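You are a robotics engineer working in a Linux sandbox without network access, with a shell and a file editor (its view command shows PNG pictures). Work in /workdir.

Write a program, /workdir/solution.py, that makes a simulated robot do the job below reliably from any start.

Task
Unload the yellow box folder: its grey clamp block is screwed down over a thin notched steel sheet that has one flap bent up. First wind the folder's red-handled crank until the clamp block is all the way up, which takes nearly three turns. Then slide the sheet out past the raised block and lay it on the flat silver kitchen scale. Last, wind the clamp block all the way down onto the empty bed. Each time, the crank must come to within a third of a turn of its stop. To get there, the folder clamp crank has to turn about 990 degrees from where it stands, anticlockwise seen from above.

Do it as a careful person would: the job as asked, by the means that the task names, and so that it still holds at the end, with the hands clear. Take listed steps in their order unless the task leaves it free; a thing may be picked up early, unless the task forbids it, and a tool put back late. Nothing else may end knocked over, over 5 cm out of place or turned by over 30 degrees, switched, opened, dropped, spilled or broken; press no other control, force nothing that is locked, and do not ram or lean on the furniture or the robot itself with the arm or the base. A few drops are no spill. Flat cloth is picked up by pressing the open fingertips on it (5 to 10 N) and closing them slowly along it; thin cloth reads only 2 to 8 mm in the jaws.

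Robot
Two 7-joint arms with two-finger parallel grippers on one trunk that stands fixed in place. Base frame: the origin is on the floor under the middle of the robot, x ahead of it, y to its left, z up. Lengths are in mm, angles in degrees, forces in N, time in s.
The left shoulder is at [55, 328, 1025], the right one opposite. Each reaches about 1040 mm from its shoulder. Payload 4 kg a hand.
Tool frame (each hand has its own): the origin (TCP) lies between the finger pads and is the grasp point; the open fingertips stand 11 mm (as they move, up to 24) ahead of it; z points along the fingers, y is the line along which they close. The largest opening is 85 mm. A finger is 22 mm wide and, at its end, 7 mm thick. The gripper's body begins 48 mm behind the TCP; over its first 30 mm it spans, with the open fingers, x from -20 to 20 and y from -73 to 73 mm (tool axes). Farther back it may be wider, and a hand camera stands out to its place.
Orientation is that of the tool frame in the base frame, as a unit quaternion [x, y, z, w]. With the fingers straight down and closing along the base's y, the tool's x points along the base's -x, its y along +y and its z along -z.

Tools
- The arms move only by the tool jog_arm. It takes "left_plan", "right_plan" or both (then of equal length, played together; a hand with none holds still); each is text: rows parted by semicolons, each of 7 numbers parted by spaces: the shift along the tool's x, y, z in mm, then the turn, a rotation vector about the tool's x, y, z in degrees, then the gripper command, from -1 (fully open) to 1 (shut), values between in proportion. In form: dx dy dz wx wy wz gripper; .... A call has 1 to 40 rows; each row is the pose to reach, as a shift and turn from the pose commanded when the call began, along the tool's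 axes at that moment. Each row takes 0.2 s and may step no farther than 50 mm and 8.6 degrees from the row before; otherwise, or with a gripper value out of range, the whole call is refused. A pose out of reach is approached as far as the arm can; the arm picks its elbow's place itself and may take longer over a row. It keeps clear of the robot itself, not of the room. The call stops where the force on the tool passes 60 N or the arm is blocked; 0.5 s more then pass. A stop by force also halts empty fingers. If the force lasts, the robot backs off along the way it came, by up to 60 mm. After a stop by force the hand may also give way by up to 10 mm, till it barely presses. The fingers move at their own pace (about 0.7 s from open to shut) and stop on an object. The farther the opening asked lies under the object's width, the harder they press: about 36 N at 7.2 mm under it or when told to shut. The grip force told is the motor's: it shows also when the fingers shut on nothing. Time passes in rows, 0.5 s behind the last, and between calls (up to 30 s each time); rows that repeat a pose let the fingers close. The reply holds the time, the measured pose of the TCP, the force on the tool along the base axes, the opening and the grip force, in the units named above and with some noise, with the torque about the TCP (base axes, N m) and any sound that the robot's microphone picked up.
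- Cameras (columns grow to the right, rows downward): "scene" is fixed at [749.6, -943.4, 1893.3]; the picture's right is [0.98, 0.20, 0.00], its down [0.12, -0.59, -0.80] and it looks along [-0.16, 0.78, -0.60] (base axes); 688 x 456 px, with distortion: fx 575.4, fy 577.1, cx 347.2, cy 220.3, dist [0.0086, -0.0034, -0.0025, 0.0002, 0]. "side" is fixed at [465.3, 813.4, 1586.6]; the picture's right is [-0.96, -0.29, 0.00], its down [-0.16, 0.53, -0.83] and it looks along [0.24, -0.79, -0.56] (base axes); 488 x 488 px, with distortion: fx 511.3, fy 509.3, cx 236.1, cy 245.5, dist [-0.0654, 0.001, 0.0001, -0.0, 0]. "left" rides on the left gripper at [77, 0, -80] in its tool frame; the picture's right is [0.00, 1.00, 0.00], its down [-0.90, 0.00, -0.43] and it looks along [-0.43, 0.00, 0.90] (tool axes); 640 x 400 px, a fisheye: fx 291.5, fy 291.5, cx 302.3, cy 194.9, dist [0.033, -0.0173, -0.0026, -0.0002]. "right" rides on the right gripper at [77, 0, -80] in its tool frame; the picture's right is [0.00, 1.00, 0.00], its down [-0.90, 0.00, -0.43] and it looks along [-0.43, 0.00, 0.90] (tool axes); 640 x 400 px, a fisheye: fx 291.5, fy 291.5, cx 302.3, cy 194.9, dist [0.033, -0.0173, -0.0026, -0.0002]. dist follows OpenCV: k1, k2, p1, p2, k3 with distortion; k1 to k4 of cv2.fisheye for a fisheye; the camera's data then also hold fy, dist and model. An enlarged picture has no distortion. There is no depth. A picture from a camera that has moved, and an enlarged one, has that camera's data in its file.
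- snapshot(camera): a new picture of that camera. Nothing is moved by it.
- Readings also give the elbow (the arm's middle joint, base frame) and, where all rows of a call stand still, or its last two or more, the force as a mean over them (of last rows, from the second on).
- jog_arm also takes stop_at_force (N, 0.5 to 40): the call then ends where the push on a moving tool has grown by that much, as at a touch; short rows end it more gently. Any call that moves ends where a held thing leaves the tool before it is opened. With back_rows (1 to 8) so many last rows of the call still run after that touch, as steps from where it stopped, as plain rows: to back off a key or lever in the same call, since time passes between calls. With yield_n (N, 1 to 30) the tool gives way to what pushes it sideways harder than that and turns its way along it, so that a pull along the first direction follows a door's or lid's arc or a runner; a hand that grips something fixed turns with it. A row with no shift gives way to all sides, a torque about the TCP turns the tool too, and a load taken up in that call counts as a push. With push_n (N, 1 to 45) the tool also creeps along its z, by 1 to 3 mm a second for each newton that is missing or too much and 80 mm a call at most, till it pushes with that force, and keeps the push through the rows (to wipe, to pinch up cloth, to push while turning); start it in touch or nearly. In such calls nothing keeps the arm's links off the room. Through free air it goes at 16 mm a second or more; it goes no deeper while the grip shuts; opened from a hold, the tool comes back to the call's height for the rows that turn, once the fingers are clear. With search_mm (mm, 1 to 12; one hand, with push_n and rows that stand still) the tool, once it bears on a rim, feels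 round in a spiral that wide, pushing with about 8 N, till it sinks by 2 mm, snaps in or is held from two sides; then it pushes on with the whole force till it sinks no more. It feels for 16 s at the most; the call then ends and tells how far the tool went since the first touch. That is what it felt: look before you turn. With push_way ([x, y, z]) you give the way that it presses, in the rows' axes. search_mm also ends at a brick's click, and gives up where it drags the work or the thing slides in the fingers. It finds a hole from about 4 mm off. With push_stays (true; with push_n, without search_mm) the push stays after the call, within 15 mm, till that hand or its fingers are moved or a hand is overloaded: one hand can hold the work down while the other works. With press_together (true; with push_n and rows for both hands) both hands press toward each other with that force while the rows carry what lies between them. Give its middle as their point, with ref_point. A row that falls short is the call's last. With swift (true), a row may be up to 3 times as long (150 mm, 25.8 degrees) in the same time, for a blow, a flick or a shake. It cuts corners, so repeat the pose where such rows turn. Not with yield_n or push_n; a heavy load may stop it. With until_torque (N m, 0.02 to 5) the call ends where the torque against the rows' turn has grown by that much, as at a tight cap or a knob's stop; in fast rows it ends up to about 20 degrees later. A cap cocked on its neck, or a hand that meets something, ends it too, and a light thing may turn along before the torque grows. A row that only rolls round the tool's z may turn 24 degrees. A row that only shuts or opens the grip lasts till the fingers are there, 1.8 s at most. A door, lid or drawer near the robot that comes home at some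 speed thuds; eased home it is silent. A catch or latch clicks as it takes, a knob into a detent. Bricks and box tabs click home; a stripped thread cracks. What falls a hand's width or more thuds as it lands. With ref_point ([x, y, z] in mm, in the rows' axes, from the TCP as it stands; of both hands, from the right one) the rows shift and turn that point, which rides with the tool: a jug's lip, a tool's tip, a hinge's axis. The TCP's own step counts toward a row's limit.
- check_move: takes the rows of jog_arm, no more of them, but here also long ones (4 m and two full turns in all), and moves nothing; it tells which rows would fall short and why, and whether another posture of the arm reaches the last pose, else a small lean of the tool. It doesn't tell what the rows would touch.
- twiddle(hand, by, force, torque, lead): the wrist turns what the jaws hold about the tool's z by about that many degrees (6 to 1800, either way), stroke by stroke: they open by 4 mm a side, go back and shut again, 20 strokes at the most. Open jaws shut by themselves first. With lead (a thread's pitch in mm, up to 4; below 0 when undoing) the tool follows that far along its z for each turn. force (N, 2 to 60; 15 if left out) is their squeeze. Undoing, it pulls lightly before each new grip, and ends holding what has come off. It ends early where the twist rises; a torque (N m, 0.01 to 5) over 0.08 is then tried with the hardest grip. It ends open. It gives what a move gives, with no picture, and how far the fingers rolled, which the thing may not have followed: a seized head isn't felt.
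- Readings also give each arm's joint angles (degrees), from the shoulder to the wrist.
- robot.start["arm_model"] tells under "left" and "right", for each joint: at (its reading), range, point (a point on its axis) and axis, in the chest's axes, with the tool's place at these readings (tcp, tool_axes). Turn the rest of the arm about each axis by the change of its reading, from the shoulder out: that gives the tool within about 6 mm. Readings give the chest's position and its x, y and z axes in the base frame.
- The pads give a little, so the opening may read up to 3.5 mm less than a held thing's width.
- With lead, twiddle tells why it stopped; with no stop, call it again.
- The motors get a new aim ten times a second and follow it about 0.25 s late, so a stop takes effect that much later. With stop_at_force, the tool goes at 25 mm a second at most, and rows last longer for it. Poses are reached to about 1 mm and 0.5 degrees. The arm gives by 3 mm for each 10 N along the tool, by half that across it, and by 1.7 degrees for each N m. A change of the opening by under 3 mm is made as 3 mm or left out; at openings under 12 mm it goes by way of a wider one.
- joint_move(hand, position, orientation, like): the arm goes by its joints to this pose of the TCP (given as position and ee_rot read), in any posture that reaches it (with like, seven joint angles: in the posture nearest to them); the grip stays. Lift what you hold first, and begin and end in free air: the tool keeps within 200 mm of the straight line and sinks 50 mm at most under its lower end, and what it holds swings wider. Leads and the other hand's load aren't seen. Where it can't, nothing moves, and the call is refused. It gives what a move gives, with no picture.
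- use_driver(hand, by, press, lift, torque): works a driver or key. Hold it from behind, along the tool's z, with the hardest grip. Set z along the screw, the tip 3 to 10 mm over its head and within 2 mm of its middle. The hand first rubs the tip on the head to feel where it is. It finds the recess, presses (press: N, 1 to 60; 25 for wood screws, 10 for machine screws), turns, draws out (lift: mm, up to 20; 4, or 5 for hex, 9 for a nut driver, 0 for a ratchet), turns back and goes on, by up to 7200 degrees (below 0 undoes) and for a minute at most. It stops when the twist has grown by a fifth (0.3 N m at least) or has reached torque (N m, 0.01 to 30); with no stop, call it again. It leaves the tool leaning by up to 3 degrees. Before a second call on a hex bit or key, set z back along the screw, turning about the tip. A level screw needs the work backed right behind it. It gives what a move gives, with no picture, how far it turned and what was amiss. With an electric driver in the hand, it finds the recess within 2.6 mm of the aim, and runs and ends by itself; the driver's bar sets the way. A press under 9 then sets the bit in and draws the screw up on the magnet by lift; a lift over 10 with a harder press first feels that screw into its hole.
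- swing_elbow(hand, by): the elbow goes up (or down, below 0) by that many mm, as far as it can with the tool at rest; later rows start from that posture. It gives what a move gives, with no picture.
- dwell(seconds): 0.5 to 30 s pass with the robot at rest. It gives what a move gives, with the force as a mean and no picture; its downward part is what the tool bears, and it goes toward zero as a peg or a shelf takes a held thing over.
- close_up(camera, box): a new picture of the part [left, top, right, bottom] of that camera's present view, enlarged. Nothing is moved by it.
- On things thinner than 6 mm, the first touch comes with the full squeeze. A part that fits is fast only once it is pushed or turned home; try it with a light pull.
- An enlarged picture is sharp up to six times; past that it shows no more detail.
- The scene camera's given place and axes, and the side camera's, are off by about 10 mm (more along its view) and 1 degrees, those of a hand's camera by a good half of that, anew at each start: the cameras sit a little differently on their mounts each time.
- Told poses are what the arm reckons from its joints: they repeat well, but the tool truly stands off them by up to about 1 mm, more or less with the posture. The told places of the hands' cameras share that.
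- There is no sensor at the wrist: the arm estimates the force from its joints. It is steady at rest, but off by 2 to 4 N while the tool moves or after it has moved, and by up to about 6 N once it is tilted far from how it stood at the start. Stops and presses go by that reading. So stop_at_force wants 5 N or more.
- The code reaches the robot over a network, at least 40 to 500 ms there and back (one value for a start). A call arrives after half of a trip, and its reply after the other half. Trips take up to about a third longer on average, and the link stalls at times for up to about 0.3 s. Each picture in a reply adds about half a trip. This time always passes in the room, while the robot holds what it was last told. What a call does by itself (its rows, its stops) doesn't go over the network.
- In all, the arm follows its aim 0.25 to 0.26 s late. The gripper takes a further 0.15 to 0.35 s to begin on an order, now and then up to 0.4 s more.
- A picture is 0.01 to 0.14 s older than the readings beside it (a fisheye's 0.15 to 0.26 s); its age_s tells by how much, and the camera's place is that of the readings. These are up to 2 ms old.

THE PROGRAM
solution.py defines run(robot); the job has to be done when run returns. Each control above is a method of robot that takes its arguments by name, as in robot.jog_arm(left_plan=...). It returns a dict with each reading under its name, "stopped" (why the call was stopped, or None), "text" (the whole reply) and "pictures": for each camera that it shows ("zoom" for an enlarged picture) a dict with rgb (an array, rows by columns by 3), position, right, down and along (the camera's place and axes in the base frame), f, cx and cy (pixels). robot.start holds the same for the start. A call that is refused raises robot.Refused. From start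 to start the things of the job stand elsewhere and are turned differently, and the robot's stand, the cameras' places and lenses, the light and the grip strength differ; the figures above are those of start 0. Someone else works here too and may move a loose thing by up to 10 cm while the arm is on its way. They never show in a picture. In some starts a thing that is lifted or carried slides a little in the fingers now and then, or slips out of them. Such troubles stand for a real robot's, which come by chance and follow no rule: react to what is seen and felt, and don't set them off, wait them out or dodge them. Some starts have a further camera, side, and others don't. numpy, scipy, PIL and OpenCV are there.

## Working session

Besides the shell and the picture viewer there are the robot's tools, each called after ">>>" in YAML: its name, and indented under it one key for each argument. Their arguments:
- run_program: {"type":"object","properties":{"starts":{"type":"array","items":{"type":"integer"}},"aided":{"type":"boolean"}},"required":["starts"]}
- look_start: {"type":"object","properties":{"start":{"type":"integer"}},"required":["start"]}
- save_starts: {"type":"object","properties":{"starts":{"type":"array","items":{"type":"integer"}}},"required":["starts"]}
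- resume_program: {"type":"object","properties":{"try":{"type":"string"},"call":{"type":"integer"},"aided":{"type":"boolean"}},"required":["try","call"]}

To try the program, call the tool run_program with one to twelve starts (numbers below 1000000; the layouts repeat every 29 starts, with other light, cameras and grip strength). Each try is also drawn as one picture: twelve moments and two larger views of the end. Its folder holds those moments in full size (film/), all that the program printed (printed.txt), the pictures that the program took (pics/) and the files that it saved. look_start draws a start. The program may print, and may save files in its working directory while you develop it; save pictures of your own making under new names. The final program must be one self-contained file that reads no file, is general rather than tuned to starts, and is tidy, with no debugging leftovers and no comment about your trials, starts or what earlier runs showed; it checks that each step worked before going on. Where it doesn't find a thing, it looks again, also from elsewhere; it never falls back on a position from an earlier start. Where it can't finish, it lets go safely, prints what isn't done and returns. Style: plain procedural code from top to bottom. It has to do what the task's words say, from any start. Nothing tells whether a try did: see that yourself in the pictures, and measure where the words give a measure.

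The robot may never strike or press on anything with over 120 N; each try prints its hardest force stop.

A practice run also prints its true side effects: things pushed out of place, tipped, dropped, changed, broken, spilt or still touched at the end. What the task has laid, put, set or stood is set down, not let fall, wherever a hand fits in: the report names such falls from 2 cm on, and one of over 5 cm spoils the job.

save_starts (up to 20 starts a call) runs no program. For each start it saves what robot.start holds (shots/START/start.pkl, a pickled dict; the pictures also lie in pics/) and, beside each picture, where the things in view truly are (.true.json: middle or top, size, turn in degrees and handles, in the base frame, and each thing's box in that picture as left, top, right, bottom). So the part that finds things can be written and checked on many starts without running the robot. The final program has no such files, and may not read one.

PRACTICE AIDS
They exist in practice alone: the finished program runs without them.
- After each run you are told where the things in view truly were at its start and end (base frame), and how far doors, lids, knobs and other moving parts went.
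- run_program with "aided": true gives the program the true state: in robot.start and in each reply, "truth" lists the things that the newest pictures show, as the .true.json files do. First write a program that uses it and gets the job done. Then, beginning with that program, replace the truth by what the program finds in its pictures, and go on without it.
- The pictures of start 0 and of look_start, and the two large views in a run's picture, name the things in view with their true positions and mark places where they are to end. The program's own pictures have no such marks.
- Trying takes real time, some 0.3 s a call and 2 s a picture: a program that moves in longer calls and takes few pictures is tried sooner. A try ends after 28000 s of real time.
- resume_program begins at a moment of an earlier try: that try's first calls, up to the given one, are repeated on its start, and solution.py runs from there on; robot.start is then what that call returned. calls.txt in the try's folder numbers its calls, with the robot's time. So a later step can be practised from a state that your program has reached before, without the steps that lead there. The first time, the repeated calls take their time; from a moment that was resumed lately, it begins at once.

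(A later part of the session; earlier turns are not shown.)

>>> run_program:
  starts: [58003,58008,58010,58011,58014,58015,58016,58020,58025,58026,58027,58005]

```text
start 58003: the program ran to its end; ended at 183 s after 89 calls; force stops 0; side effects: none; picture: runs/030_start58003/film.png
truly, at the start (base frame, mm): folder clamp crank middle [869.0, 130.0, 1141.0], turned to 90.0 degrees (shut 0.0, open 1080.0); notched steel blank middle [780.0, 130.0, 961.0], turned 90.0 degrees; kitchen scale middle [810.0, -330.0, 869.0], turned 0.0 degrees; folder apron lever middle [690.0, 130.0, 942.0], turned to -0.0 degrees (shut 0.0, open 93.0); long flap middle [702.0, 130.0, 961.0], turned to 0.0 degrees (shut 0.0, open 90.0); end flap middle [780.0, 220.0, 984.0], turned to 90.0 degrees (shut 0.0, open 90.0)
truly, at the end (base frame, mm): folder clamp crank middle [832.0, 93.0, 1139.0], turned to 0.1 degrees (shut 0.0, open 1080.0); notched steel blank middle [786.0, -317.0, 878.0], turned 55.0 degrees; kitchen scale middle [810.0, -330.0, 869.0], turned 0.0 degrees; folder apron lever middle [690.0, 130.0, 942.0], turned to -0.0 degrees (shut 0.0, open 93.0); folder clamp finger middle [828.0, 130.0, 987.0], slid to 0.0 (shut 0.0, open 24.0); long flap middle [722.0, -273.0, 878.0], turned to -0.0 degrees (shut 0.0, open 90.0); end flap middle [722.0, -411.0, 879.0], turned to 1.0 degrees (shut 0.0, open 90.0)
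truly, parts that move: folder clamp crank turns from 0 (shut) to 1080 (open) degrees: 90 at the start, 0 to 1080 on the way, 0.1 at the end; folder apron lever turns from 0 (shut) to 93 (open) degrees: -0 at the start, -0 to -0 on the way, -0 at the end; long flap turns from 0 (shut) to 90 (open) degrees: 0 at the start, 0 to 0 on the way, -0 at the end; end flap turns from 0 (shut) to 90 (open) degrees: 90 at the start, 1 to 90 on the way, 1 at the end; end flap turns from 0 (shut) to 90 (open) degrees: 90 at the start, 90 to 90 on the way, 90 at the end; folder clamp finger slides from 0 (shut) to 24 (open) mm: 2 at the start, 0 to 24 on the way, 0 at the end; end flap turns from 0 (shut) to 90 (open) degrees: 1 at the start, 1 to 1 on the way, 1 at the end; long flap turns from 0 (shut) to 90 (open) degrees: 0 at the start, 0 to 0 on the way, -0 at the end
Done: the sheet lies on the scale and the clamp block is down on the empty bed.

start 58008: the program ran to its end; ended at 211 s after 94 calls; force stops 0; side effects: none; picture: runs/030_start58008/film.png
truly, at the start (base frame, mm): folder clamp crank middle [719.0, 130.0, 1141.0], turned to 90.0 degrees (shut 0.0, open 1080.0); notched steel blank middle [630.0, 130.0, 961.0], turned 90.0 degrees; kitchen scale middle [660.0, -330.0, 869.0], turned 0.0 degrees; end flap middle [630.0, 220.0, 984.0], turned to 90.0 degrees (shut 0.0, open 90.0); long flap middle [552.0, 130.0, 961.0], turned to 0.0 degrees (shut 0.0, open 90.0); folder apron lever middle [540.0, 130.0, 942.0], turned to -0.0 degrees (shut 0.0, open 93.0); folder clamp finger middle [678.0, 130.0, 989.0], slid to 2.0 (shut 0.0, open 24.0); long flap middle [709.0, 130.0, 962.0], turned to 3.2 degrees (shut 0.0, open 90.0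); kitchen scale tare button middle [715.0, -416.0, 879.0], slid to -0.0 (shut 0.0, open 2.0); end flap middle [630.0, 17.0, 961.0], turned to 1.0 degrees (shut 0.0, open 90.0)
truly, at the end (base frame, mm): folder clamp crank middle [682.0, 93.0, 1139.0], turned to -0.0 degrees (shut 0.0, open 1080.0); notched steel blank middle [641.0, -320.0, 879.0], turned 56.0 degrees; kitchen scale middle [660.0, -330.0, 869.0], turned 0.0 degrees; long flap middle [576.0, -276.0, 878.0], turned to -0.0 degrees (shut 0.0, open 90.0); end flap middle [577.0, -414.0, 879.0], turned to 1.0 degrees (shut 0.0, open 90.0); end flap middle [692.0, -246.0, 902.0], turned to 89.8 degrees (shut 0.0, open 90.0); folder apron lever middle [540.0, 130.0, 942.0], turned to -0.0 degrees (shut 0.0, open 93.0); folder clamp finger middle [678.0, 130.0, 987.0], slid to -0.0 (shut 0.0, open 24.0); long flap middle [706.0, -365.0, 880.0], turned to 3.2 degrees (shut 0.0, open 90.0); kitchen scale tare button middle [715.0, -416.0, 879.0], slid to -0.0 (shut 0.0, open 2.0)
truly, parts that move: folder clamp crank turns from 0 (shut) to 1080 (open) degrees: 90 at the start, -0 to 1080 on the way, -0 at the end; end flap turns from 0 (shut) to 90 (open) degrees: 90 at the start, 90 to 90 on the way, 90 at the end; long flap turns from 0 (shut) to 90 (open) degrees: 0 at the start, 0 to 0 on the way, -0 at the end; folder apron lever turns from 0 (shut) to 93 (open) degrees: -0 at the start, -0 to -0 on the way, -0 at the end; folder clamp finger slides from 0 (shut) to 24 (open) mm: 2 at the start, -0 to 24 on the way, -0 at the end; long flap turns from 0 (shut) to 90 (open) degrees: 3.2 at the start, 3.2 to 3.2 on the way, 3.2 at the end; kitchen scale tare button slides from 0 (shut) to 2 (open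) mm: -0 at the start, -0 to -0 on the way, -0 at the end; end flap turns from 0 (shut) to 90 (open) degrees: 1 at the start, 1 to 1 on the way, 1 at the end
Done: the sheet lies on the scale and the clamp block is down on the empty bed.

start 58010: the program ran to its end; ended at 193 s after 92 calls; force stops 0; side effects: none; picture: runs/030_start58010/film.png
truly, at the start (base frame, mm): folder clamp crank middle [719.0, 230.0, 1141.0], turned to 90.0 degrees (shut 0.0, open 1080.0); notched steel blank middle [630.0, 230.0, 961.0], turned 90.0 degrees; kitchen scale middle [660.0, -230.0, 869.0], turned 0.0 degrees; long flap middle [552.0, 230.0, 961.0], turned to 0.0 degrees (shut 0.0, open 90.0); folder apron lever middle [540.0, 230.0, 942.0], turned to -0.0 degrees (shut 0.0, open 93.0); end flap middle [630.0, 320.0, 984.0], turned to 90.0 degrees (shut 0.0, open 90.0); folder clamp finger middle [678.0, 230.0, 989.0], slid to 2.0 (shut 0.0, open 24.0); end flap middle [630.0, 117.0, 961.0], turned to 1.0 degrees (shut 0.0, open 90.0); long flap middle [709.0, 230.0, 962.0], turned to 3.2 degrees (shut 0.0, open 90.0); kitchen scale tare button middle [715.0, -316.0, 879.0], slid to -0.0 (shut 0.0, open 2.0)
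truly, at the end (base frame, mm): folder clamp crank middle [682.0, 193.0, 1139.0], turned to 0.0 degrees (shut 0.0, open 1080.0); notched steel blank middle [640.0, -223.0, 879.0], turned 55.0 degrees; kitchen scale middle [660.0, -230.0, 869.0], turned 0.0 degrees; end flap middle [575.0, -316.0, 879.0], turned to 1.0 degrees (shut 0.0, open 90.0); long flap middle [576.0, -178.0, 878.0], turned to -0.0 degrees (shut 0.0, open 90.0); folder apron lever middle [540.0, 230.0, 942.0], turned to -0.0 degrees (shut 0.0, open 93.0); folder clamp finger middle [678.0, 230.0, 987.0], slid to -0.0 (shut 0.0, open 24.0); long flap middle [704.0, -268.0, 880.0], turned to 3.2 degrees (shut 0.0, open 90.0); kitchen scale tare button middle [715.0, -316.0, 879.0], slid to -0.0 (shut 0.0, open 2.0); end flap middle [692.0, -149.0, 902.0], turned to 89.8 degrees (shut 0.0, open 90.0)
truly, parts that move: folder clamp crank turns from 0 (shut) to 1080 (open) degrees: 90 at the start, -0 to 1080 on the way, 0 at the end; long flap turns from 0 (shut) to 90 (open) degrees: 0 at the start, 0 to 0 on the way, -0 at the end; folder apron lever turns from 0 (shut) to 93 (open) degrees: -0 at the start, -0 to -0 on the way, -0 at the end; end flap turns from 0 (shut) to 90 (open) degrees: 90 at the start, 90 to 90 on the way, 90 at the end; folder clamp finger slides from 0 (shut) to 24 (open) mm: 2 at the start, -0 to 24 on the way, -0 at the end; end flap turns from 0 (shut) to 90 (open) degrees: 1 at the start, 1 to 1 on the way, 1 at the end; long flap turns from 0 (shut) to 90 (open) degrees: 3.2 at the start, 3.2 to 3.2 on the way, 3.2 at the end; kitchen scale tare button slides from 0 (shut) to 2 (open) mm: -0 at the start, -0 to -0 on the way, -0 at the end
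Done: the sheet lies on the scale and the clamp block is down on the empty bed.

start 58011: the program ran to its end; ended at 214 s after 90 calls; force stops 0; side effects: none; picture: runs/030_start58011/film.png
truly, at the start (base frame, mm): folder clamp crank middle [719.0, 280.0, 1141.0], turned to 90.0 degrees (shut 0.0, open 1080.0); notched steel blank middle [630.0, 280.0, 961.0], turned 90.0 degrees; kitchen scale middle [660.0, -180.0, 869.0], turned 0.0 degrees; long flap middle [552.0, 280.0, 961.0], turned to 0.0 degrees (shut 0.0, open 90.0); folder apron lever middle [540.0, 280.0, 942.0], turned to -0.0 degrees (shut 0.0, open 93.0); end flap middle [630.0, 370.0, 984.0], turned to 90.0 degrees (shut 0.0, open 90.0); folder clamp finger middle [678.0, 280.0, 989.0], slid to 2.0 (shut 0.0, open 24.0); end flap middle [630.0, 167.0, 961.0], turned to 1.0 degrees (shut 0.0, open 90.0); long flap middle [709.0, 280.0, 962.0], turned to 3.2 degrees (shut 0.0, open 90.0); kitchen scale tare button middle [715.0, -266.0, 879.0], slid to -0.0 (shut 0.0, open 2.0)
truly, at the end (base frame, mm): folder clamp crank middle [682.0, 243.0, 1139.0], turned to 0.0 degrees (shut 0.0, open 1080.0); notched steel blank middle [642.0, -167.0, 878.0], turned 55.0 degrees; kitchen scale middle [660.0, -180.0, 869.0], turned 0.0 degrees; end flap middle [577.0, -260.0, 879.0], turned to 1.0 degrees (shut 0.0, open 90.0); long flap middle [578.0, -122.0, 878.0], turned to -0.0 degrees (shut 0.0, open 90.0); folder apron lever middle [540.0, 280.0, 942.0], turned to -0.0 degrees (shut 0.0, open 93.0); folder clamp finger middle [678.0, 280.0, 987.0], slid to 0.0 (shut 0.0, open 24.0); kitchen scale tare button middle [715.0, -266.0, 879.0], slid to -0.0 (shut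 0.0, open 2.0); long flap middle [707.0, -212.0, 880.0], turned to 3.2 degrees (shut 0.0, open 90.0)
truly, parts that move: folder clamp crank turns from 0 (shut) to 1080 (open) degrees: 90 at the start, -0 to 1079.8 on the way, 0 at the end; long flap turns from 0 (shut) to 90 (open) degrees: 0 at the start, 0 to 0 on the way, -0 at the end; folder apron lever turns from 0 (shut) to 93 (open) degrees: -0 at the start, -0 to -0 on the way, -0 at the end; end flap turns from 0 (shut) to 90 (open) degrees: 90 at the start, 90 to 90 on the way, 90 at the end; folder clamp finger slides from 0 (shut) to 24 (open) mm: 2 at the start, -0 to 24 on the way, 0 at the end; end flap turns from 0 (shut) to 90 (open) degrees: 1 at the start, 1 to 1 on the way, 1 at the end; long flap turns from 0 (shut) to 90 (open) degrees: 3.2 at the start, 3.2 to 3.2 on the way, 3.2 at the end; kitchen scale tare button slides from 0 (shut) to 2 (open) mm: -0 at the start, -0 to -0 on the way, -0 at the end
Done: the sheet lies on the scale and the clamp block is down on the empty bed.

start 58014: the program ran to its end; ended at 213 s after 88 calls; force stops 0; side effects: none; picture: runs/030_start58014/film.png
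truly, at the start (base frame, mm): folder clamp crank middle [869.0, 280.0, 1141.0], turned to 90.0 degrees (shut 0.0, open 1080.0); notched steel blank middle [780.0, 280.0, 961.0], turned 90.0 degrees; kitchen scale middle [810.0, -180.0, 869.0], turned 0.0 degrees; folder apron lever middle [690.0, 280.0, 942.0], turned to -0.0 degrees (shut 0.0, open 93.0); long flap middle [702.0, 280.0, 961.0], turned to 0.0 degrees (shut 0.0, open 90.0); end flap middle [780.0, 370.0, 984.0], turned to 90.0 degrees (shut 0.0, open 90.0)
truly, at the end (base frame, mm): folder clamp crank middle [832.0, 243.0, 1139.0], turned to -0.0 degrees (shut 0.0, open 1080.0); notched steel blank middle [789.0, -168.0, 879.0], turned 57.0 degrees; kitchen scale middle [810.0, -180.0, 869.0], turned 0.0 degrees; folder apron lever middle [690.0, 280.0, 942.0], turned to -0.0 degrees (shut 0.0, open 93.0); folder clamp finger middle [828.0, 280.0, 987.0], slid to -0.0 (shut 0.0, open 24.0); end flap middle [726.0, -263.0, 879.0], turned to 1.0 degrees (shut 0.0, open 90.0)
truly, parts that move: folder clamp crank turns from 0 (shut) to 1080 (open) degrees: 90 at the start, -0 to 1080 on the way, -0 at the end; folder apron lever turns from 0 (shut) to 93 (open) degrees: -0 at the start, -0 to -0 on the way, -0 at the end; long flap turns from 0 (shut) to 90 (open) degrees: 0 at the start, 0 to 0 on the way, 0 at the end; end flap turns from 0 (shut) to 90 (open) degrees: 90 at the start, 1 to 90 on the way, 1 at the end; folder clamp finger slides from 0 (shut) to 24 (open) mm: 2 at the start, -0 to 24 on the way, -0 at the end; long flap turns from 0 (shut) to 90 (open) degrees: 0 at the start, 0 to 0 on the way, -0 at the end; end flap turns from 0 (shut) to 90 (open) degrees: 90 at the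 start, 90 to 90 on the way, 90 at the end; end flap turns from 0 (shut) to 90 (open) degrees: 1 at the start, 1 to 1 on the way, 1 at the end
Done: the sheet lies on the scale and the clamp block is down on the empty bed.

start 58015: the program ran to its end; ended at 205 s after 90 calls; force stops 0; side effects: none; picture: runs/030_start58015/film.png
truly, at the start (base frame, mm): folder clamp crank middle [719.0, 330.0, 1141.0], turned to 90.0 degrees (shut 0.0, open 1080.0); notched steel blank middle [630.0, 330.0, 961.0], turned 90.0 degrees; kitchen scale middle [660.0, -130.0, 869.0], turned 0.0 degrees; long flap middle [552.0, 330.0, 961.0], turned to 0.0 degrees (shut 0.0, open 90.0); folder apron lever middle [540.0, 330.0, 942.0], turned to -0.0 degrees (shut 0.0, open 93.0); end flap middle [630.0, 420.0, 984.0], turned to 90.0 degrees (shut 0.0, open 90.0); end flap middle [630.0, 217.0, 961.0], turned to 1.0 degrees (shut 0.0, open 90.0); folder clamp finger middle [678.0, 330.0, 989.0], slid to 2.0 (shut 0.0, open 24.0); long flap middle [709.0, 330.0, 962.0], turned to 3.2 degrees (shut 0.0, open 90.0); batch card middle [610.0, -590.0, 860.0], turned -90.0 degrees; kitchen scale tare button middle [715.0, -216.0, 879.0], slid to -0.0 (shut 0.0, open 2.0)
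truly, at the end (base frame, mm): folder clamp crank middle [682.0, 293.0, 1139.0], turned to -0.0 degrees (shut 0.0, open 1080.0); notched steel blank middle [640.0, -118.0, 878.0], turned 55.0 degrees; kitchen scale middle [660.0, -130.0, 869.0], turned 0.0 degrees; end flap middle [575.0, -211.0, 879.0], turned to 1.0 degrees (shut 0.0, open 90.0); folder apron lever middle [540.0, 330.0, 942.0], turned to -0.0 degrees (shut 0.0, open 93.0); folder clamp finger middle [678.0, 330.0, 987.0], slid to -0.0 (shut 0.0, open 24.0); long flap middle [576.0, -73.0, 878.0], turned to -0.0 degrees (shut 0.0, open 90.0); batch card middle [610.0, -590.0, 860.0], turned -90.0 degrees; kitchen scale tare button middle [715.0, -216.0, 879.0], slid to -0.0 (shut 0.0, open 2.0); long flap middle [704.0, -163.0, 880.0], turned to 3.2 degrees (shut 0.0, open 90.0)
truly, parts that move: folder clamp crank turns from 0 (shut) to 1080 (open) degrees: 90 at the start, -0 to 1080 on the way, -0 at the end; long flap turns from 0 (shut) to 90 (open) degrees: 0 at the start, 0 to 0 on the way, -0 at the end; folder apron lever turns from 0 (shut) to 93 (open) degrees: -0 at the start, -0 to -0 on the way, -0 at the end; end flap turns from 0 (shut) to 90 (open) degrees: 90 at the start, 90 to 90 on the way, 90 at the end; end flap turns from 0 (shut) to 90 (open) degrees: 1 at the start, 1 to 1 on the way, 1 at the end; folder clamp finger slides from 0 (shut) to 24 (open) mm: 2 at the start, -0 to 24 on the way, -0 at the end; long flap turns from 0 (shut) to 90 (open) degrees: 3.2 at the start, 3.2 to 3.2 on the way, 3.2 at the end; kitchen scale tare button slides from 0 (shut) to 2 (open) mm: -0 at the start, -0 to -0 on the way, -0 at the end
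Done: the sheet lies on the scale and the clamp block is down on the empty bed.

start 58016: the program ran to its end; ended at 185 s after 92 calls; force stops 0; side effects: none; picture: runs/030_start58016/film.png
truly, at the start (base frame, mm): folder clamp crank middle [769.0, 180.0, 1141.0], turned to 90.0 degrees (shut 0.0, open 1080.0); notched steel blank middle [680.0, 180.0, 961.0], turned 90.0 degrees; kitchen scale middle [710.0, -280.0, 869.0], turned 0.0 degrees; long flap middle [602.0, 180.0, 961.0], turned to 0.0 degrees (shut 0.0, open 90.0); folder apron lever middle [590.0, 180.0, 942.0], turned to -0.0 degrees (shut 0.0, open 93.0); end flap middle [680.0, 270.0, 984.0], turned to 90.0 degrees (shut 0.0, open 90.0); folder clamp finger middle [728.0, 180.0, 989.0], slid to 2.0 (shut 0.0, open 24.0); end flap middle [680.0, 67.0, 961.0], turned to 1.0 degrees (shut 0.0, open 90.0); long flap middle [759.0, 180.0, 962.0], turned to 3.2 degrees (shut 0.0, open 90.0)
truly, at the end (base frame, mm): folder clamp crank middle [732.0, 143.0, 1139.0], turned to 0.1 degrees (shut 0.0, open 1080.0); notched steel blank middle [689.0, -270.0, 878.0], turned 56.0 degrees; kitchen scale middle [710.0, -280.0, 869.0], turned 0.0 degrees; end flap middle [625.0, -364.0, 879.0], turned to 1.0 degrees (shut 0.0, open 90.0); long flap middle [624.0, -226.0, 878.0], turned to -0.0 degrees (shut 0.0, open 90.0); folder apron lever middle [590.0, 180.0, 942.0], turned to -0.0 degrees (shut 0.0, open 93.0); folder clamp finger middle [728.0, 180.0, 987.0], slid to 0.0 (shut 0.0, open 24.0)
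truly, parts that move: folder clamp crank turns from 0 (shut) to 1080 (open) degrees: 90 at the start, -0 to 1079.9 on the way, 0.1 at the end; long flap turns from 0 (shut) to 90 (open) degrees: 0 at the start, 0 to 0 on the way, -0 at the end; folder apron lever turns from 0 (shut) to 93 (open) degrees: -0 at the start, -0 to -0 on the way, -0 at the end; end flap turns from 0 (shut) to 90 (open) degrees: 90 at the start, 90 to 90 on the way, 90 at the end; folder clamp finger slides from 0 (shut) to 24 (open) mm: 2 at the start, -0 to 24 on the way, 0 at the end; end flap turns from 0 (shut) to 90 (open) degrees: 1 at the start, 1 to 1 on the way, 1 at the end; long flap turns from 0 (shut) to 90 (open) degrees: 3.2 at the start, 3.2 to 3.2 on the way, 3.2 at the end; end flap turns from 0 (shut) to 90 (open) degrees: 90 at the start, 1 to 90 on the way, 1 at the end
Done: the sheet lies on the scale and the clamp block is down on the empty bed.

start 58020: the program ran to its end; ended at 216 s after 92 calls; force stops 0; side effects: none; picture: runs/030_start58020/film.png
truly, at the start (base frame, mm): folder clamp crank middle [769.0, 130.0, 1141.0], turned to 90.0 degrees (shut 0.0, open 1080.0); notched steel blank middle [680.0, 130.0, 961.0], turned 90.0 degrees; kitchen scale middle [710.0, -330.0, 869.0], turned 0.0 degrees; long flap middle [602.0, 130.0, 961.0], turned to 0.0 degrees (shut 0.0, open 90.0); folder apron lever middle [590.0, 130.0, 942.0], turned to -0.0 degrees (shut 0.0, open 93.0); end flap middle [680.0, 220.0, 984.0], turned to 90.0 degrees (shut 0.0, open 90.0); folder clamp finger middle [728.0, 130.0, 989.0], slid to 2.0 (shut 0.0, open 24.0)
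truly, at the end (base frame, mm): folder clamp crank middle [732.0, 93.0, 1139.0], turned to -0.0 degrees (shut 0.0, open 1080.0); notched steel blank middle [691.0, -320.0, 878.0], turned 56.0 degrees; kitchen scale middle [710.0, -330.0, 869.0], turned 0.0 degrees; long flap middle [626.0, -276.0, 878.0], turned to -0.0 degrees (shut 0.0, open 90.0); end flap middle [627.0, -414.0, 879.0], turned to 1.0 degrees (shut 0.0, open 90.0); folder apron lever middle [590.0, 130.0, 942.0], turned to -0.0 degrees (shut 0.0, open 93.0); folder clamp finger middle [728.0, 130.0, 987.0], slid to -0.0 (shut 0.0, open 24.0); end flap middle [741.0, -246.0, 902.0], turned to 89.8 degrees (shut 0.0, open 90.0)
truly, parts that move: folder clamp crank turns from 0 (shut) to 1080 (open) degrees: 90 at the start, -0 to 1080 on the way, -0 at the end; long flap turns from 0 (shut) to 90 (open) degrees: 0 at the start, 0 to 0 on the way, -0 at the end; folder apron lever turns from 0 (shut) to 93 (open) degrees: -0 at the start, -0 to -0 on the way, -0 at the end; end flap turns from 0 (shut) to 90 (open) degrees: 90 at the start, 90 to 90 on the way, 90 at the end; folder clamp finger slides from 0 (shut) to 24 (open) mm: 2 at the start, -0 to 24 on the way, -0 at the end; end flap turns from 0 (shut) to 90 (open) degrees: 90 at the start, 90 to 90 on the way, 90 at the end; end flap turns from 0 (shut) to 90 (open) degrees: 1 at the start, 1 to 1 on the way, 1 at the end; long flap turns from 0 (shut) to 90 (open) degrees: 0 at the start, 0 to 0 on the way, -0 at the end
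Done: the sheet lies on the scale and the clamp block is down on the empty bed.

start 58025: the program ran to its end; ended at 184 s after 88 calls; force stops 0; side effects: none; picture: runs/030_start58025/film.png
truly, at the start (base frame, mm): folder clamp crank middle [769.0, 330.0, 1141.0], turned to 90.0 degrees (shut 0.0, open 1080.0); notched steel blank middle [680.0, 330.0, 961.0], turned 90.0 degrees; kitchen scale middle [710.0, -130.0, 869.0], turned 0.0 degrees; long flap middle [602.0, 330.0, 961.0], turned to 0.0 degrees (shut 0.0, open 90.0); folder apron lever middle [590.0, 330.0, 942.0], turned to -0.0 degrees (shut 0.0, open 93.0); end flap middle [680.0, 420.0, 984.0], turned to 90.0 degrees (shut 0.0, open 90.0); end flap middle [680.0, 217.0, 961.0], turned to 1.0 degrees (shut 0.0, open 90.0); folder clamp finger middle [728.0, 330.0, 989.0], slid to 2.0 (shut 0.0, open 24.0); long flap middle [759.0, 330.0, 962.0], turned to 3.2 degrees (shut 0.0, open 90.0)
truly, at the end (base frame, mm): folder clamp crank middle [732.0, 293.0, 1139.0], turned to 0.0 degrees (shut 0.0, open 1080.0); notched steel blank middle [693.0, -117.0, 879.0], turned 56.0 degrees; kitchen scale middle [710.0, -130.0, 869.0], turned 0.0 degrees; end flap middle [629.0, -211.0, 879.0], turned to 1.0 degrees (shut 0.0, open 90.0); folder apron lever middle [590.0, 330.0, 942.0], turned to -0.0 degrees (shut 0.0, open 93.0); folder clamp finger middle [728.0, 330.0, 987.0], slid to -0.0 (shut 0.0, open 24.0); long flap middle [628.0, -73.0, 878.0], turned to -0.0 degrees (shut 0.0, open 90.0)
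truly, parts that move: folder clamp crank turns from 0 (shut) to 1080 (open) degrees: 90 at the start, -0 to 1080 on the way, 0 at the end; long flap turns from 0 (shut) to 90 (open) degrees: 0 at the start, 0 to 0 on the way, -0 at the end; folder apron lever turns from 0 (shut) to 93 (open) degrees: -0 at the start, -0 to -0 on the way, -0 at the end; end flap turns from 0 (shut) to 90 (open) degrees: 90 at the start, 90 to 90 on the way, 90 at the end; end flap turns from 0 (shut) to 90 (open) degrees: 1 at the start, 1 to 1 on the way, 1 at the end; folder clamp finger slides from 0 (shut) to 24 (open) mm: 2 at the start, -0 to 24 on the way, -0 at the end; long flap turns from 0 (shut) to 90 (open) degrees: 3.2 at the start, 3.2 to 3.2 on the way, 3.2 at the end; long flap turns from 0 (shut) to 90 (open) degrees: 0 at the start, 0 to 0 on the way, -0 at the end
Done: the sheet lies on the scale and the clamp block is down on the empty bed.

start 58026: the program ran to its end; ended at 182 s after 89 calls; force stops 0; side effects: none; picture: runs/030_start58026/film.png
truly, at the start (base frame, mm): folder clamp crank middle [819.0, 230.0, 1141.0], turned to 90.0 degrees (shut 0.0, open 1080.0); notched steel blank middle [730.0, 230.0, 961.0], turned 90.0 degrees; kitchen scale middle [760.0, -230.0, 869.0], turned 0.0 degrees; long flap middle [652.0, 230.0, 961.0], turned to 0.0 degrees (shut 0.0, open 90.0); folder apron lever middle [640.0, 230.0, 942.0], turned to -0.0 degrees (shut 0.0, open 93.0); end flap middle [730.0, 320.0, 984.0], turned to 90.0 degrees (shut 0.0, open 90.0); folder clamp finger middle [778.0, 230.0, 989.0], slid to 2.0 (shut 0.0, open 24.0); end flap middle [730.0, 117.0, 961.0], turned to 1.0 degrees (shut 0.0,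 open 90.0); long flap middle [809.0, 230.0, 962.0], turned to 3.2 degrees (shut 0.0, open 90.0)
truly, at the end (base frame, mm): folder clamp crank middle [782.0, 193.0, 1139.0], turned to 0.6 degrees (shut 0.0, open 1080.0); notched steel blank middle [740.0, -219.0, 879.0], turned 55.0 degrees; kitchen scale middle [760.0, -230.0, 869.0], turned 0.0 degrees; end flap middle [675.0, -313.0, 879.0], turned to 1.0 degrees (shut 0.0, open 90.0); folder apron lever middle [640.0, 230.0, 942.0], turned to -0.0 degrees (shut 0.0, open 93.0); folder clamp finger middle [778.0, 230.0, 987.0], slid to 0.0 (shut 0.0, open 24.0); long flap middle [675.0, -175.0, 878.0], turned to -0.0 degrees (shut 0.0, open 90.0)
truly, parts that move: folder clamp crank turns from 0 (shut) to 1080 (open) degrees: 90 at the start, 0.5 to 1079.6 on the way, 0.6 at the end; long flap turns from 0 (shut) to 90 (open) degrees: 0 at the start, 0 to 0 on the way, -0 at the end; folder apron lever turns from 0 (shut) to 93 (open) degrees: -0 at the start, -0 to -0 on the way, -0 at the end; end flap turns from 0 (shut) to 90 (open) degrees: 90 at the start, 90 to 90 on the way, 90 at the end; folder clamp finger slides from 0 (shut) to 24 (open) mm: 2 at the start, 0 to 24 on the way, 0 at the end; end flap turns from 0 (shut) to 90 (open) degrees: 1 at the start, 1 to 1 on the way, 1 at the end; long flap turns from 0 (shut) to 90 (open) degrees: 3.2 at the start, 3.2 to 3.2 on the way, 3.2 at the end; long flap turns from 0 (shut) to 90 (open) degrees: 0 at the start, 0 to 0 on the way, -0 at the end
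Done: the sheet lies on the scale and the clamp block is down on the empty bed.

start 58027: the program ran to its end; ended at 188 s after 92 calls; force stops 0; side effects: none; picture: runs/030_start58027/film.png
truly, at the start (base frame, mm): folder clamp crank middle [769.0, 230.0, 1141.0], turned to 90.0 degrees (shut 0.0, open 1080.0); notched steel blank middle [680.0, 230.0, 961.0], turned 90.0 degrees; kitchen scale middle [710.0, -230.0, 869.0], turned 0.0 degrees; long flap middle [602.0, 230.0, 961.0], turned to 0.0 degrees (shut 0.0, open 90.0); folder apron lever middle [590.0, 230.0, 942.0], turned to -0.0 degrees (shut 0.0, open 93.0); end flap middle [680.0, 320.0, 984.0], turned to 90.0 degrees (shut 0.0, open 90.0); folder clamp finger middle [728.0, 230.0, 989.0], slid to 2.0 (shut 0.0, open 24.0); end flap middle [680.0, 117.0, 961.0], turned to 1.0 degrees (shut 0.0, open 90.0); long flap middle [759.0, 230.0, 962.0], turned to 3.2 degrees (shut 0.0, open 90.0)
truly, at the end (base frame, mm): folder clamp crank middle [732.0, 193.0, 1139.0], turned to 0.2 degrees (shut 0.0, open 1080.0); notched steel blank middle [689.0, -220.0, 879.0], turned 55.0 degrees; kitchen scale middle [710.0, -230.0, 869.0], turned 0.0 degrees; end flap middle [625.0, -314.0, 879.0], turned to 1.0 degrees (shut 0.0, open 90.0); long flap middle [625.0, -176.0, 878.0], turned to -0.0 degrees (shut 0.0, open 90.0); folder apron lever middle [590.0, 230.0, 942.0], turned to -0.0 degrees (shut 0.0, open 93.0); folder clamp finger middle [728.0, 230.0, 987.0], slid to 0.0 (shut 0.0, open 24.0)
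truly, parts that move: folder clamp crank turns from 0 (shut) to 1080 (open) degrees: 90 at the start, -0 to 1080 on the way, 0.2 at the end; long flap turns from 0 (shut) to 90 (open) degrees: 0 at the start, 0 to 0 on the way, -0 at the end; folder apron lever turns from 0 (shut) to 93 (open) degrees: -0 at the start, -0 to -0 on the way, -0 at the end; end flap turns from 0 (shut) to 90 (open) degrees: 90 at the start, 90 to 90 on the way, 90 at the end; folder clamp finger slides from 0 (shut) to 24 (open) mm: 2 at the start, -0 to 24 on the way, 0 at the end; end flap turns from 0 (shut) to 90 (open) degrees: 1 at the start, 1 to 1 on the way, 1 at the end; long flap turns from 0 (shut) to 90 (open) degrees: 3.2 at the start, 3.2 to 3.2 on the way, 3.2 at the end; end flap turns from 0 (shut) to 90 (open) degrees: 90 at the start, 1 to 90 on the way, 1 at the end
Done: the sheet lies on the scale and the clamp block is down on the empty bed.

start 58005: the program ran to its end; ended at 193 s after 90 calls; force stops 0; side effects: none; picture: runs/030_start58005/film.png
truly, at the start (base frame, mm): folder clamp crank middle [819.0, 180.0, 1141.0], turned to 90.0 degrees (shut 0.0, open 1080.0); notched steel blank middle [730.0, 180.0, 961.0], turned 90.0 degrees; kitchen scale middle [760.0, -280.0, 869.0], turned 0.0 degrees; long flap middle [652.0, 180.0, 961.0], turned to 0.0 degrees (shut 0.0, open 90.0); folder apron lever middle [640.0, 180.0, 942.0], turned to -0.0 degrees (shut 0.0, open 93.0); end flap middle [730.0, 270.0, 984.0], turned to 90.0 degrees (shut 0.0, open 90.0)
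truly, at the end (base frame, mm): folder clamp crank middle [782.0, 143.0, 1139.0], turned to 0.0 degrees (shut 0.0, open 1080.0); notched steel blank middle [738.0, -268.0, 878.0], turned 55.0 degrees; kitchen scale middle [760.0, -280.0, 869.0], turned 0.0 degrees; end flap middle [674.0, -362.0, 879.0], turned to 1.0 degrees (shut 0.0, open 90.0); folder apron lever middle [640.0, 180.0, 942.0], turned to -0.0 degrees (shut 0.0, open 93.0); folder clamp finger middle [778.0, 180.0, 987.0], slid to -0.0 (shut 0.0, open 24.0); long flap middle [674.0, -224.0, 878.0], turned to -0.0 degrees (shut 0.0, open 90.0)
truly, parts that move: folder clamp crank turns from 0 (shut) to 1080 (open) degrees: 90 at the start, 0 to 1080 on the way, 0 at the end; long flap turns from 0 (shut) to 90 (open) degrees: 0 at the start, 0 to 0 on the way, -0 at the end; folder apron lever turns from 0 (shut) to 93 (open) degrees: -0 at the start, -0 to -0 on the way, -0 at the end; end flap turns from 0 (shut) to 90 (open) degrees: 90 at the start, 1 to 90 on the way, 1 at the end; end flap turns from 0 (shut) to 90 (open) degrees: 90 at the start, 90 to 90 on the way, 90 at the end; end flap turns from 0 (shut) to 90 (open) degrees: 1 at the start, 1 to 1 on the way, 1 at the end; folder clamp finger slides from 0 (shut) to 24 (open) mm: 2 at the start, -0 to 24 on the way, -0 at the end; long flap turns from 0 (shut) to 90 (open) degrees: 0 at the start, 0 to 0 on the way, -0 at the end
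Done: the sheet lies on the scale and the clamp block is down on the empty bed.
```

View /workdir/runs/030_start58015/film.png

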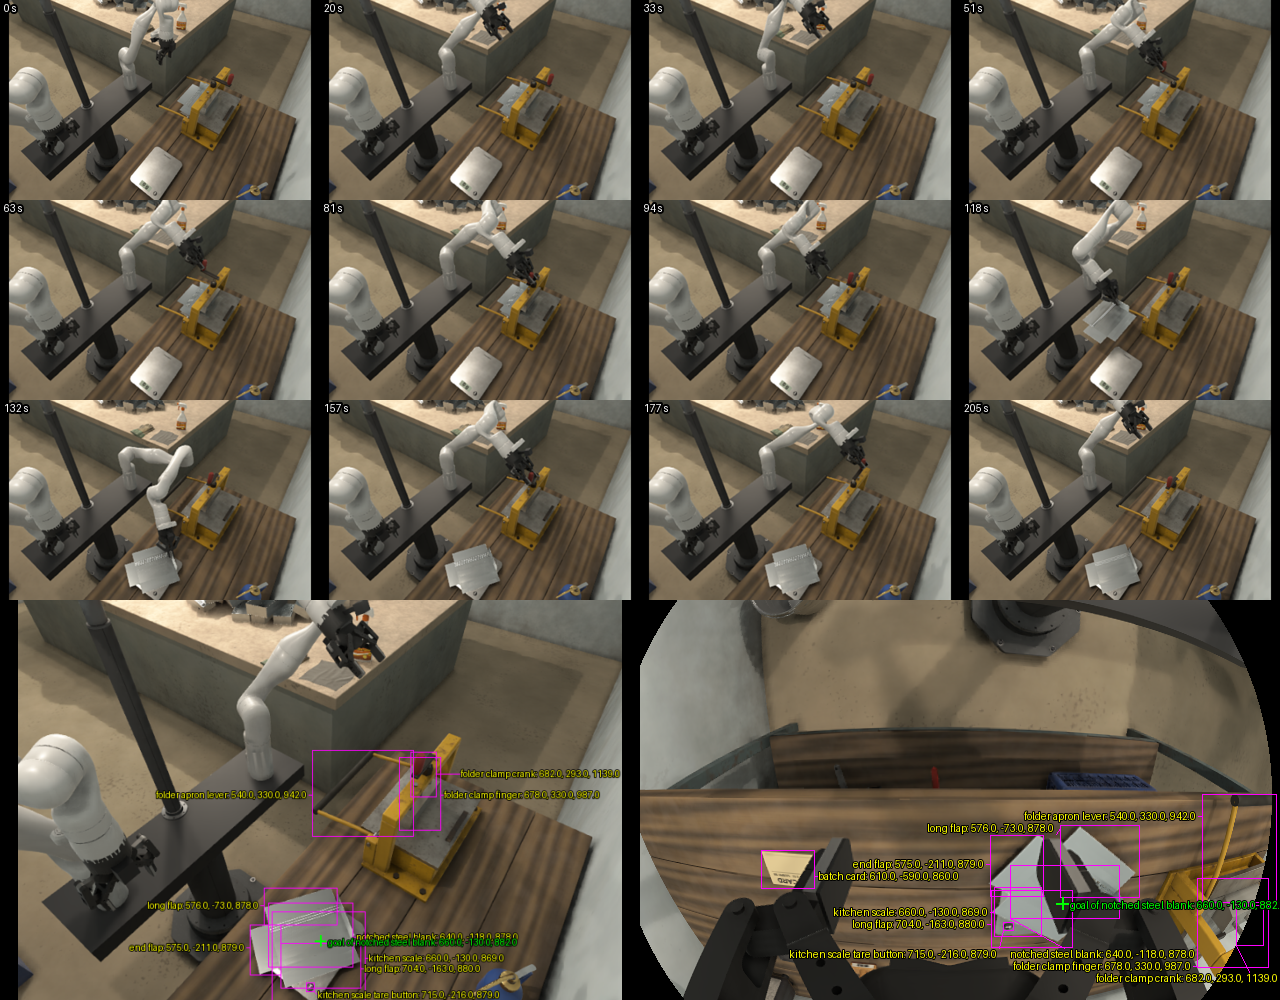

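```bash
cd /workdir && cmp solution.py runs/030_start58005/solution.py && echo "solution.py is the tried file"; python3 - <<'E'
import numpy as np
d=np.array([(786,-317,810,-330),(641,-320,660,-330),(640,-223,660,-230),(642,-167,660,-180),(789,-168,810,-180),(640,-118,660,-130),(689,-270,710,-280),(691,-320,710,-330),(693,-117,710,-130),(740,-219,760,-230),(689,-220,710,-230),(738,-268,760,-280)])
r=np.hypot(d[:,0]-d[:,2],d[:,1]-d[:,3]);print(len(r),r.min().round(1),r.max().round(1))
E
```

```text
solution.py is the tried file
12 21.2 27.3
```

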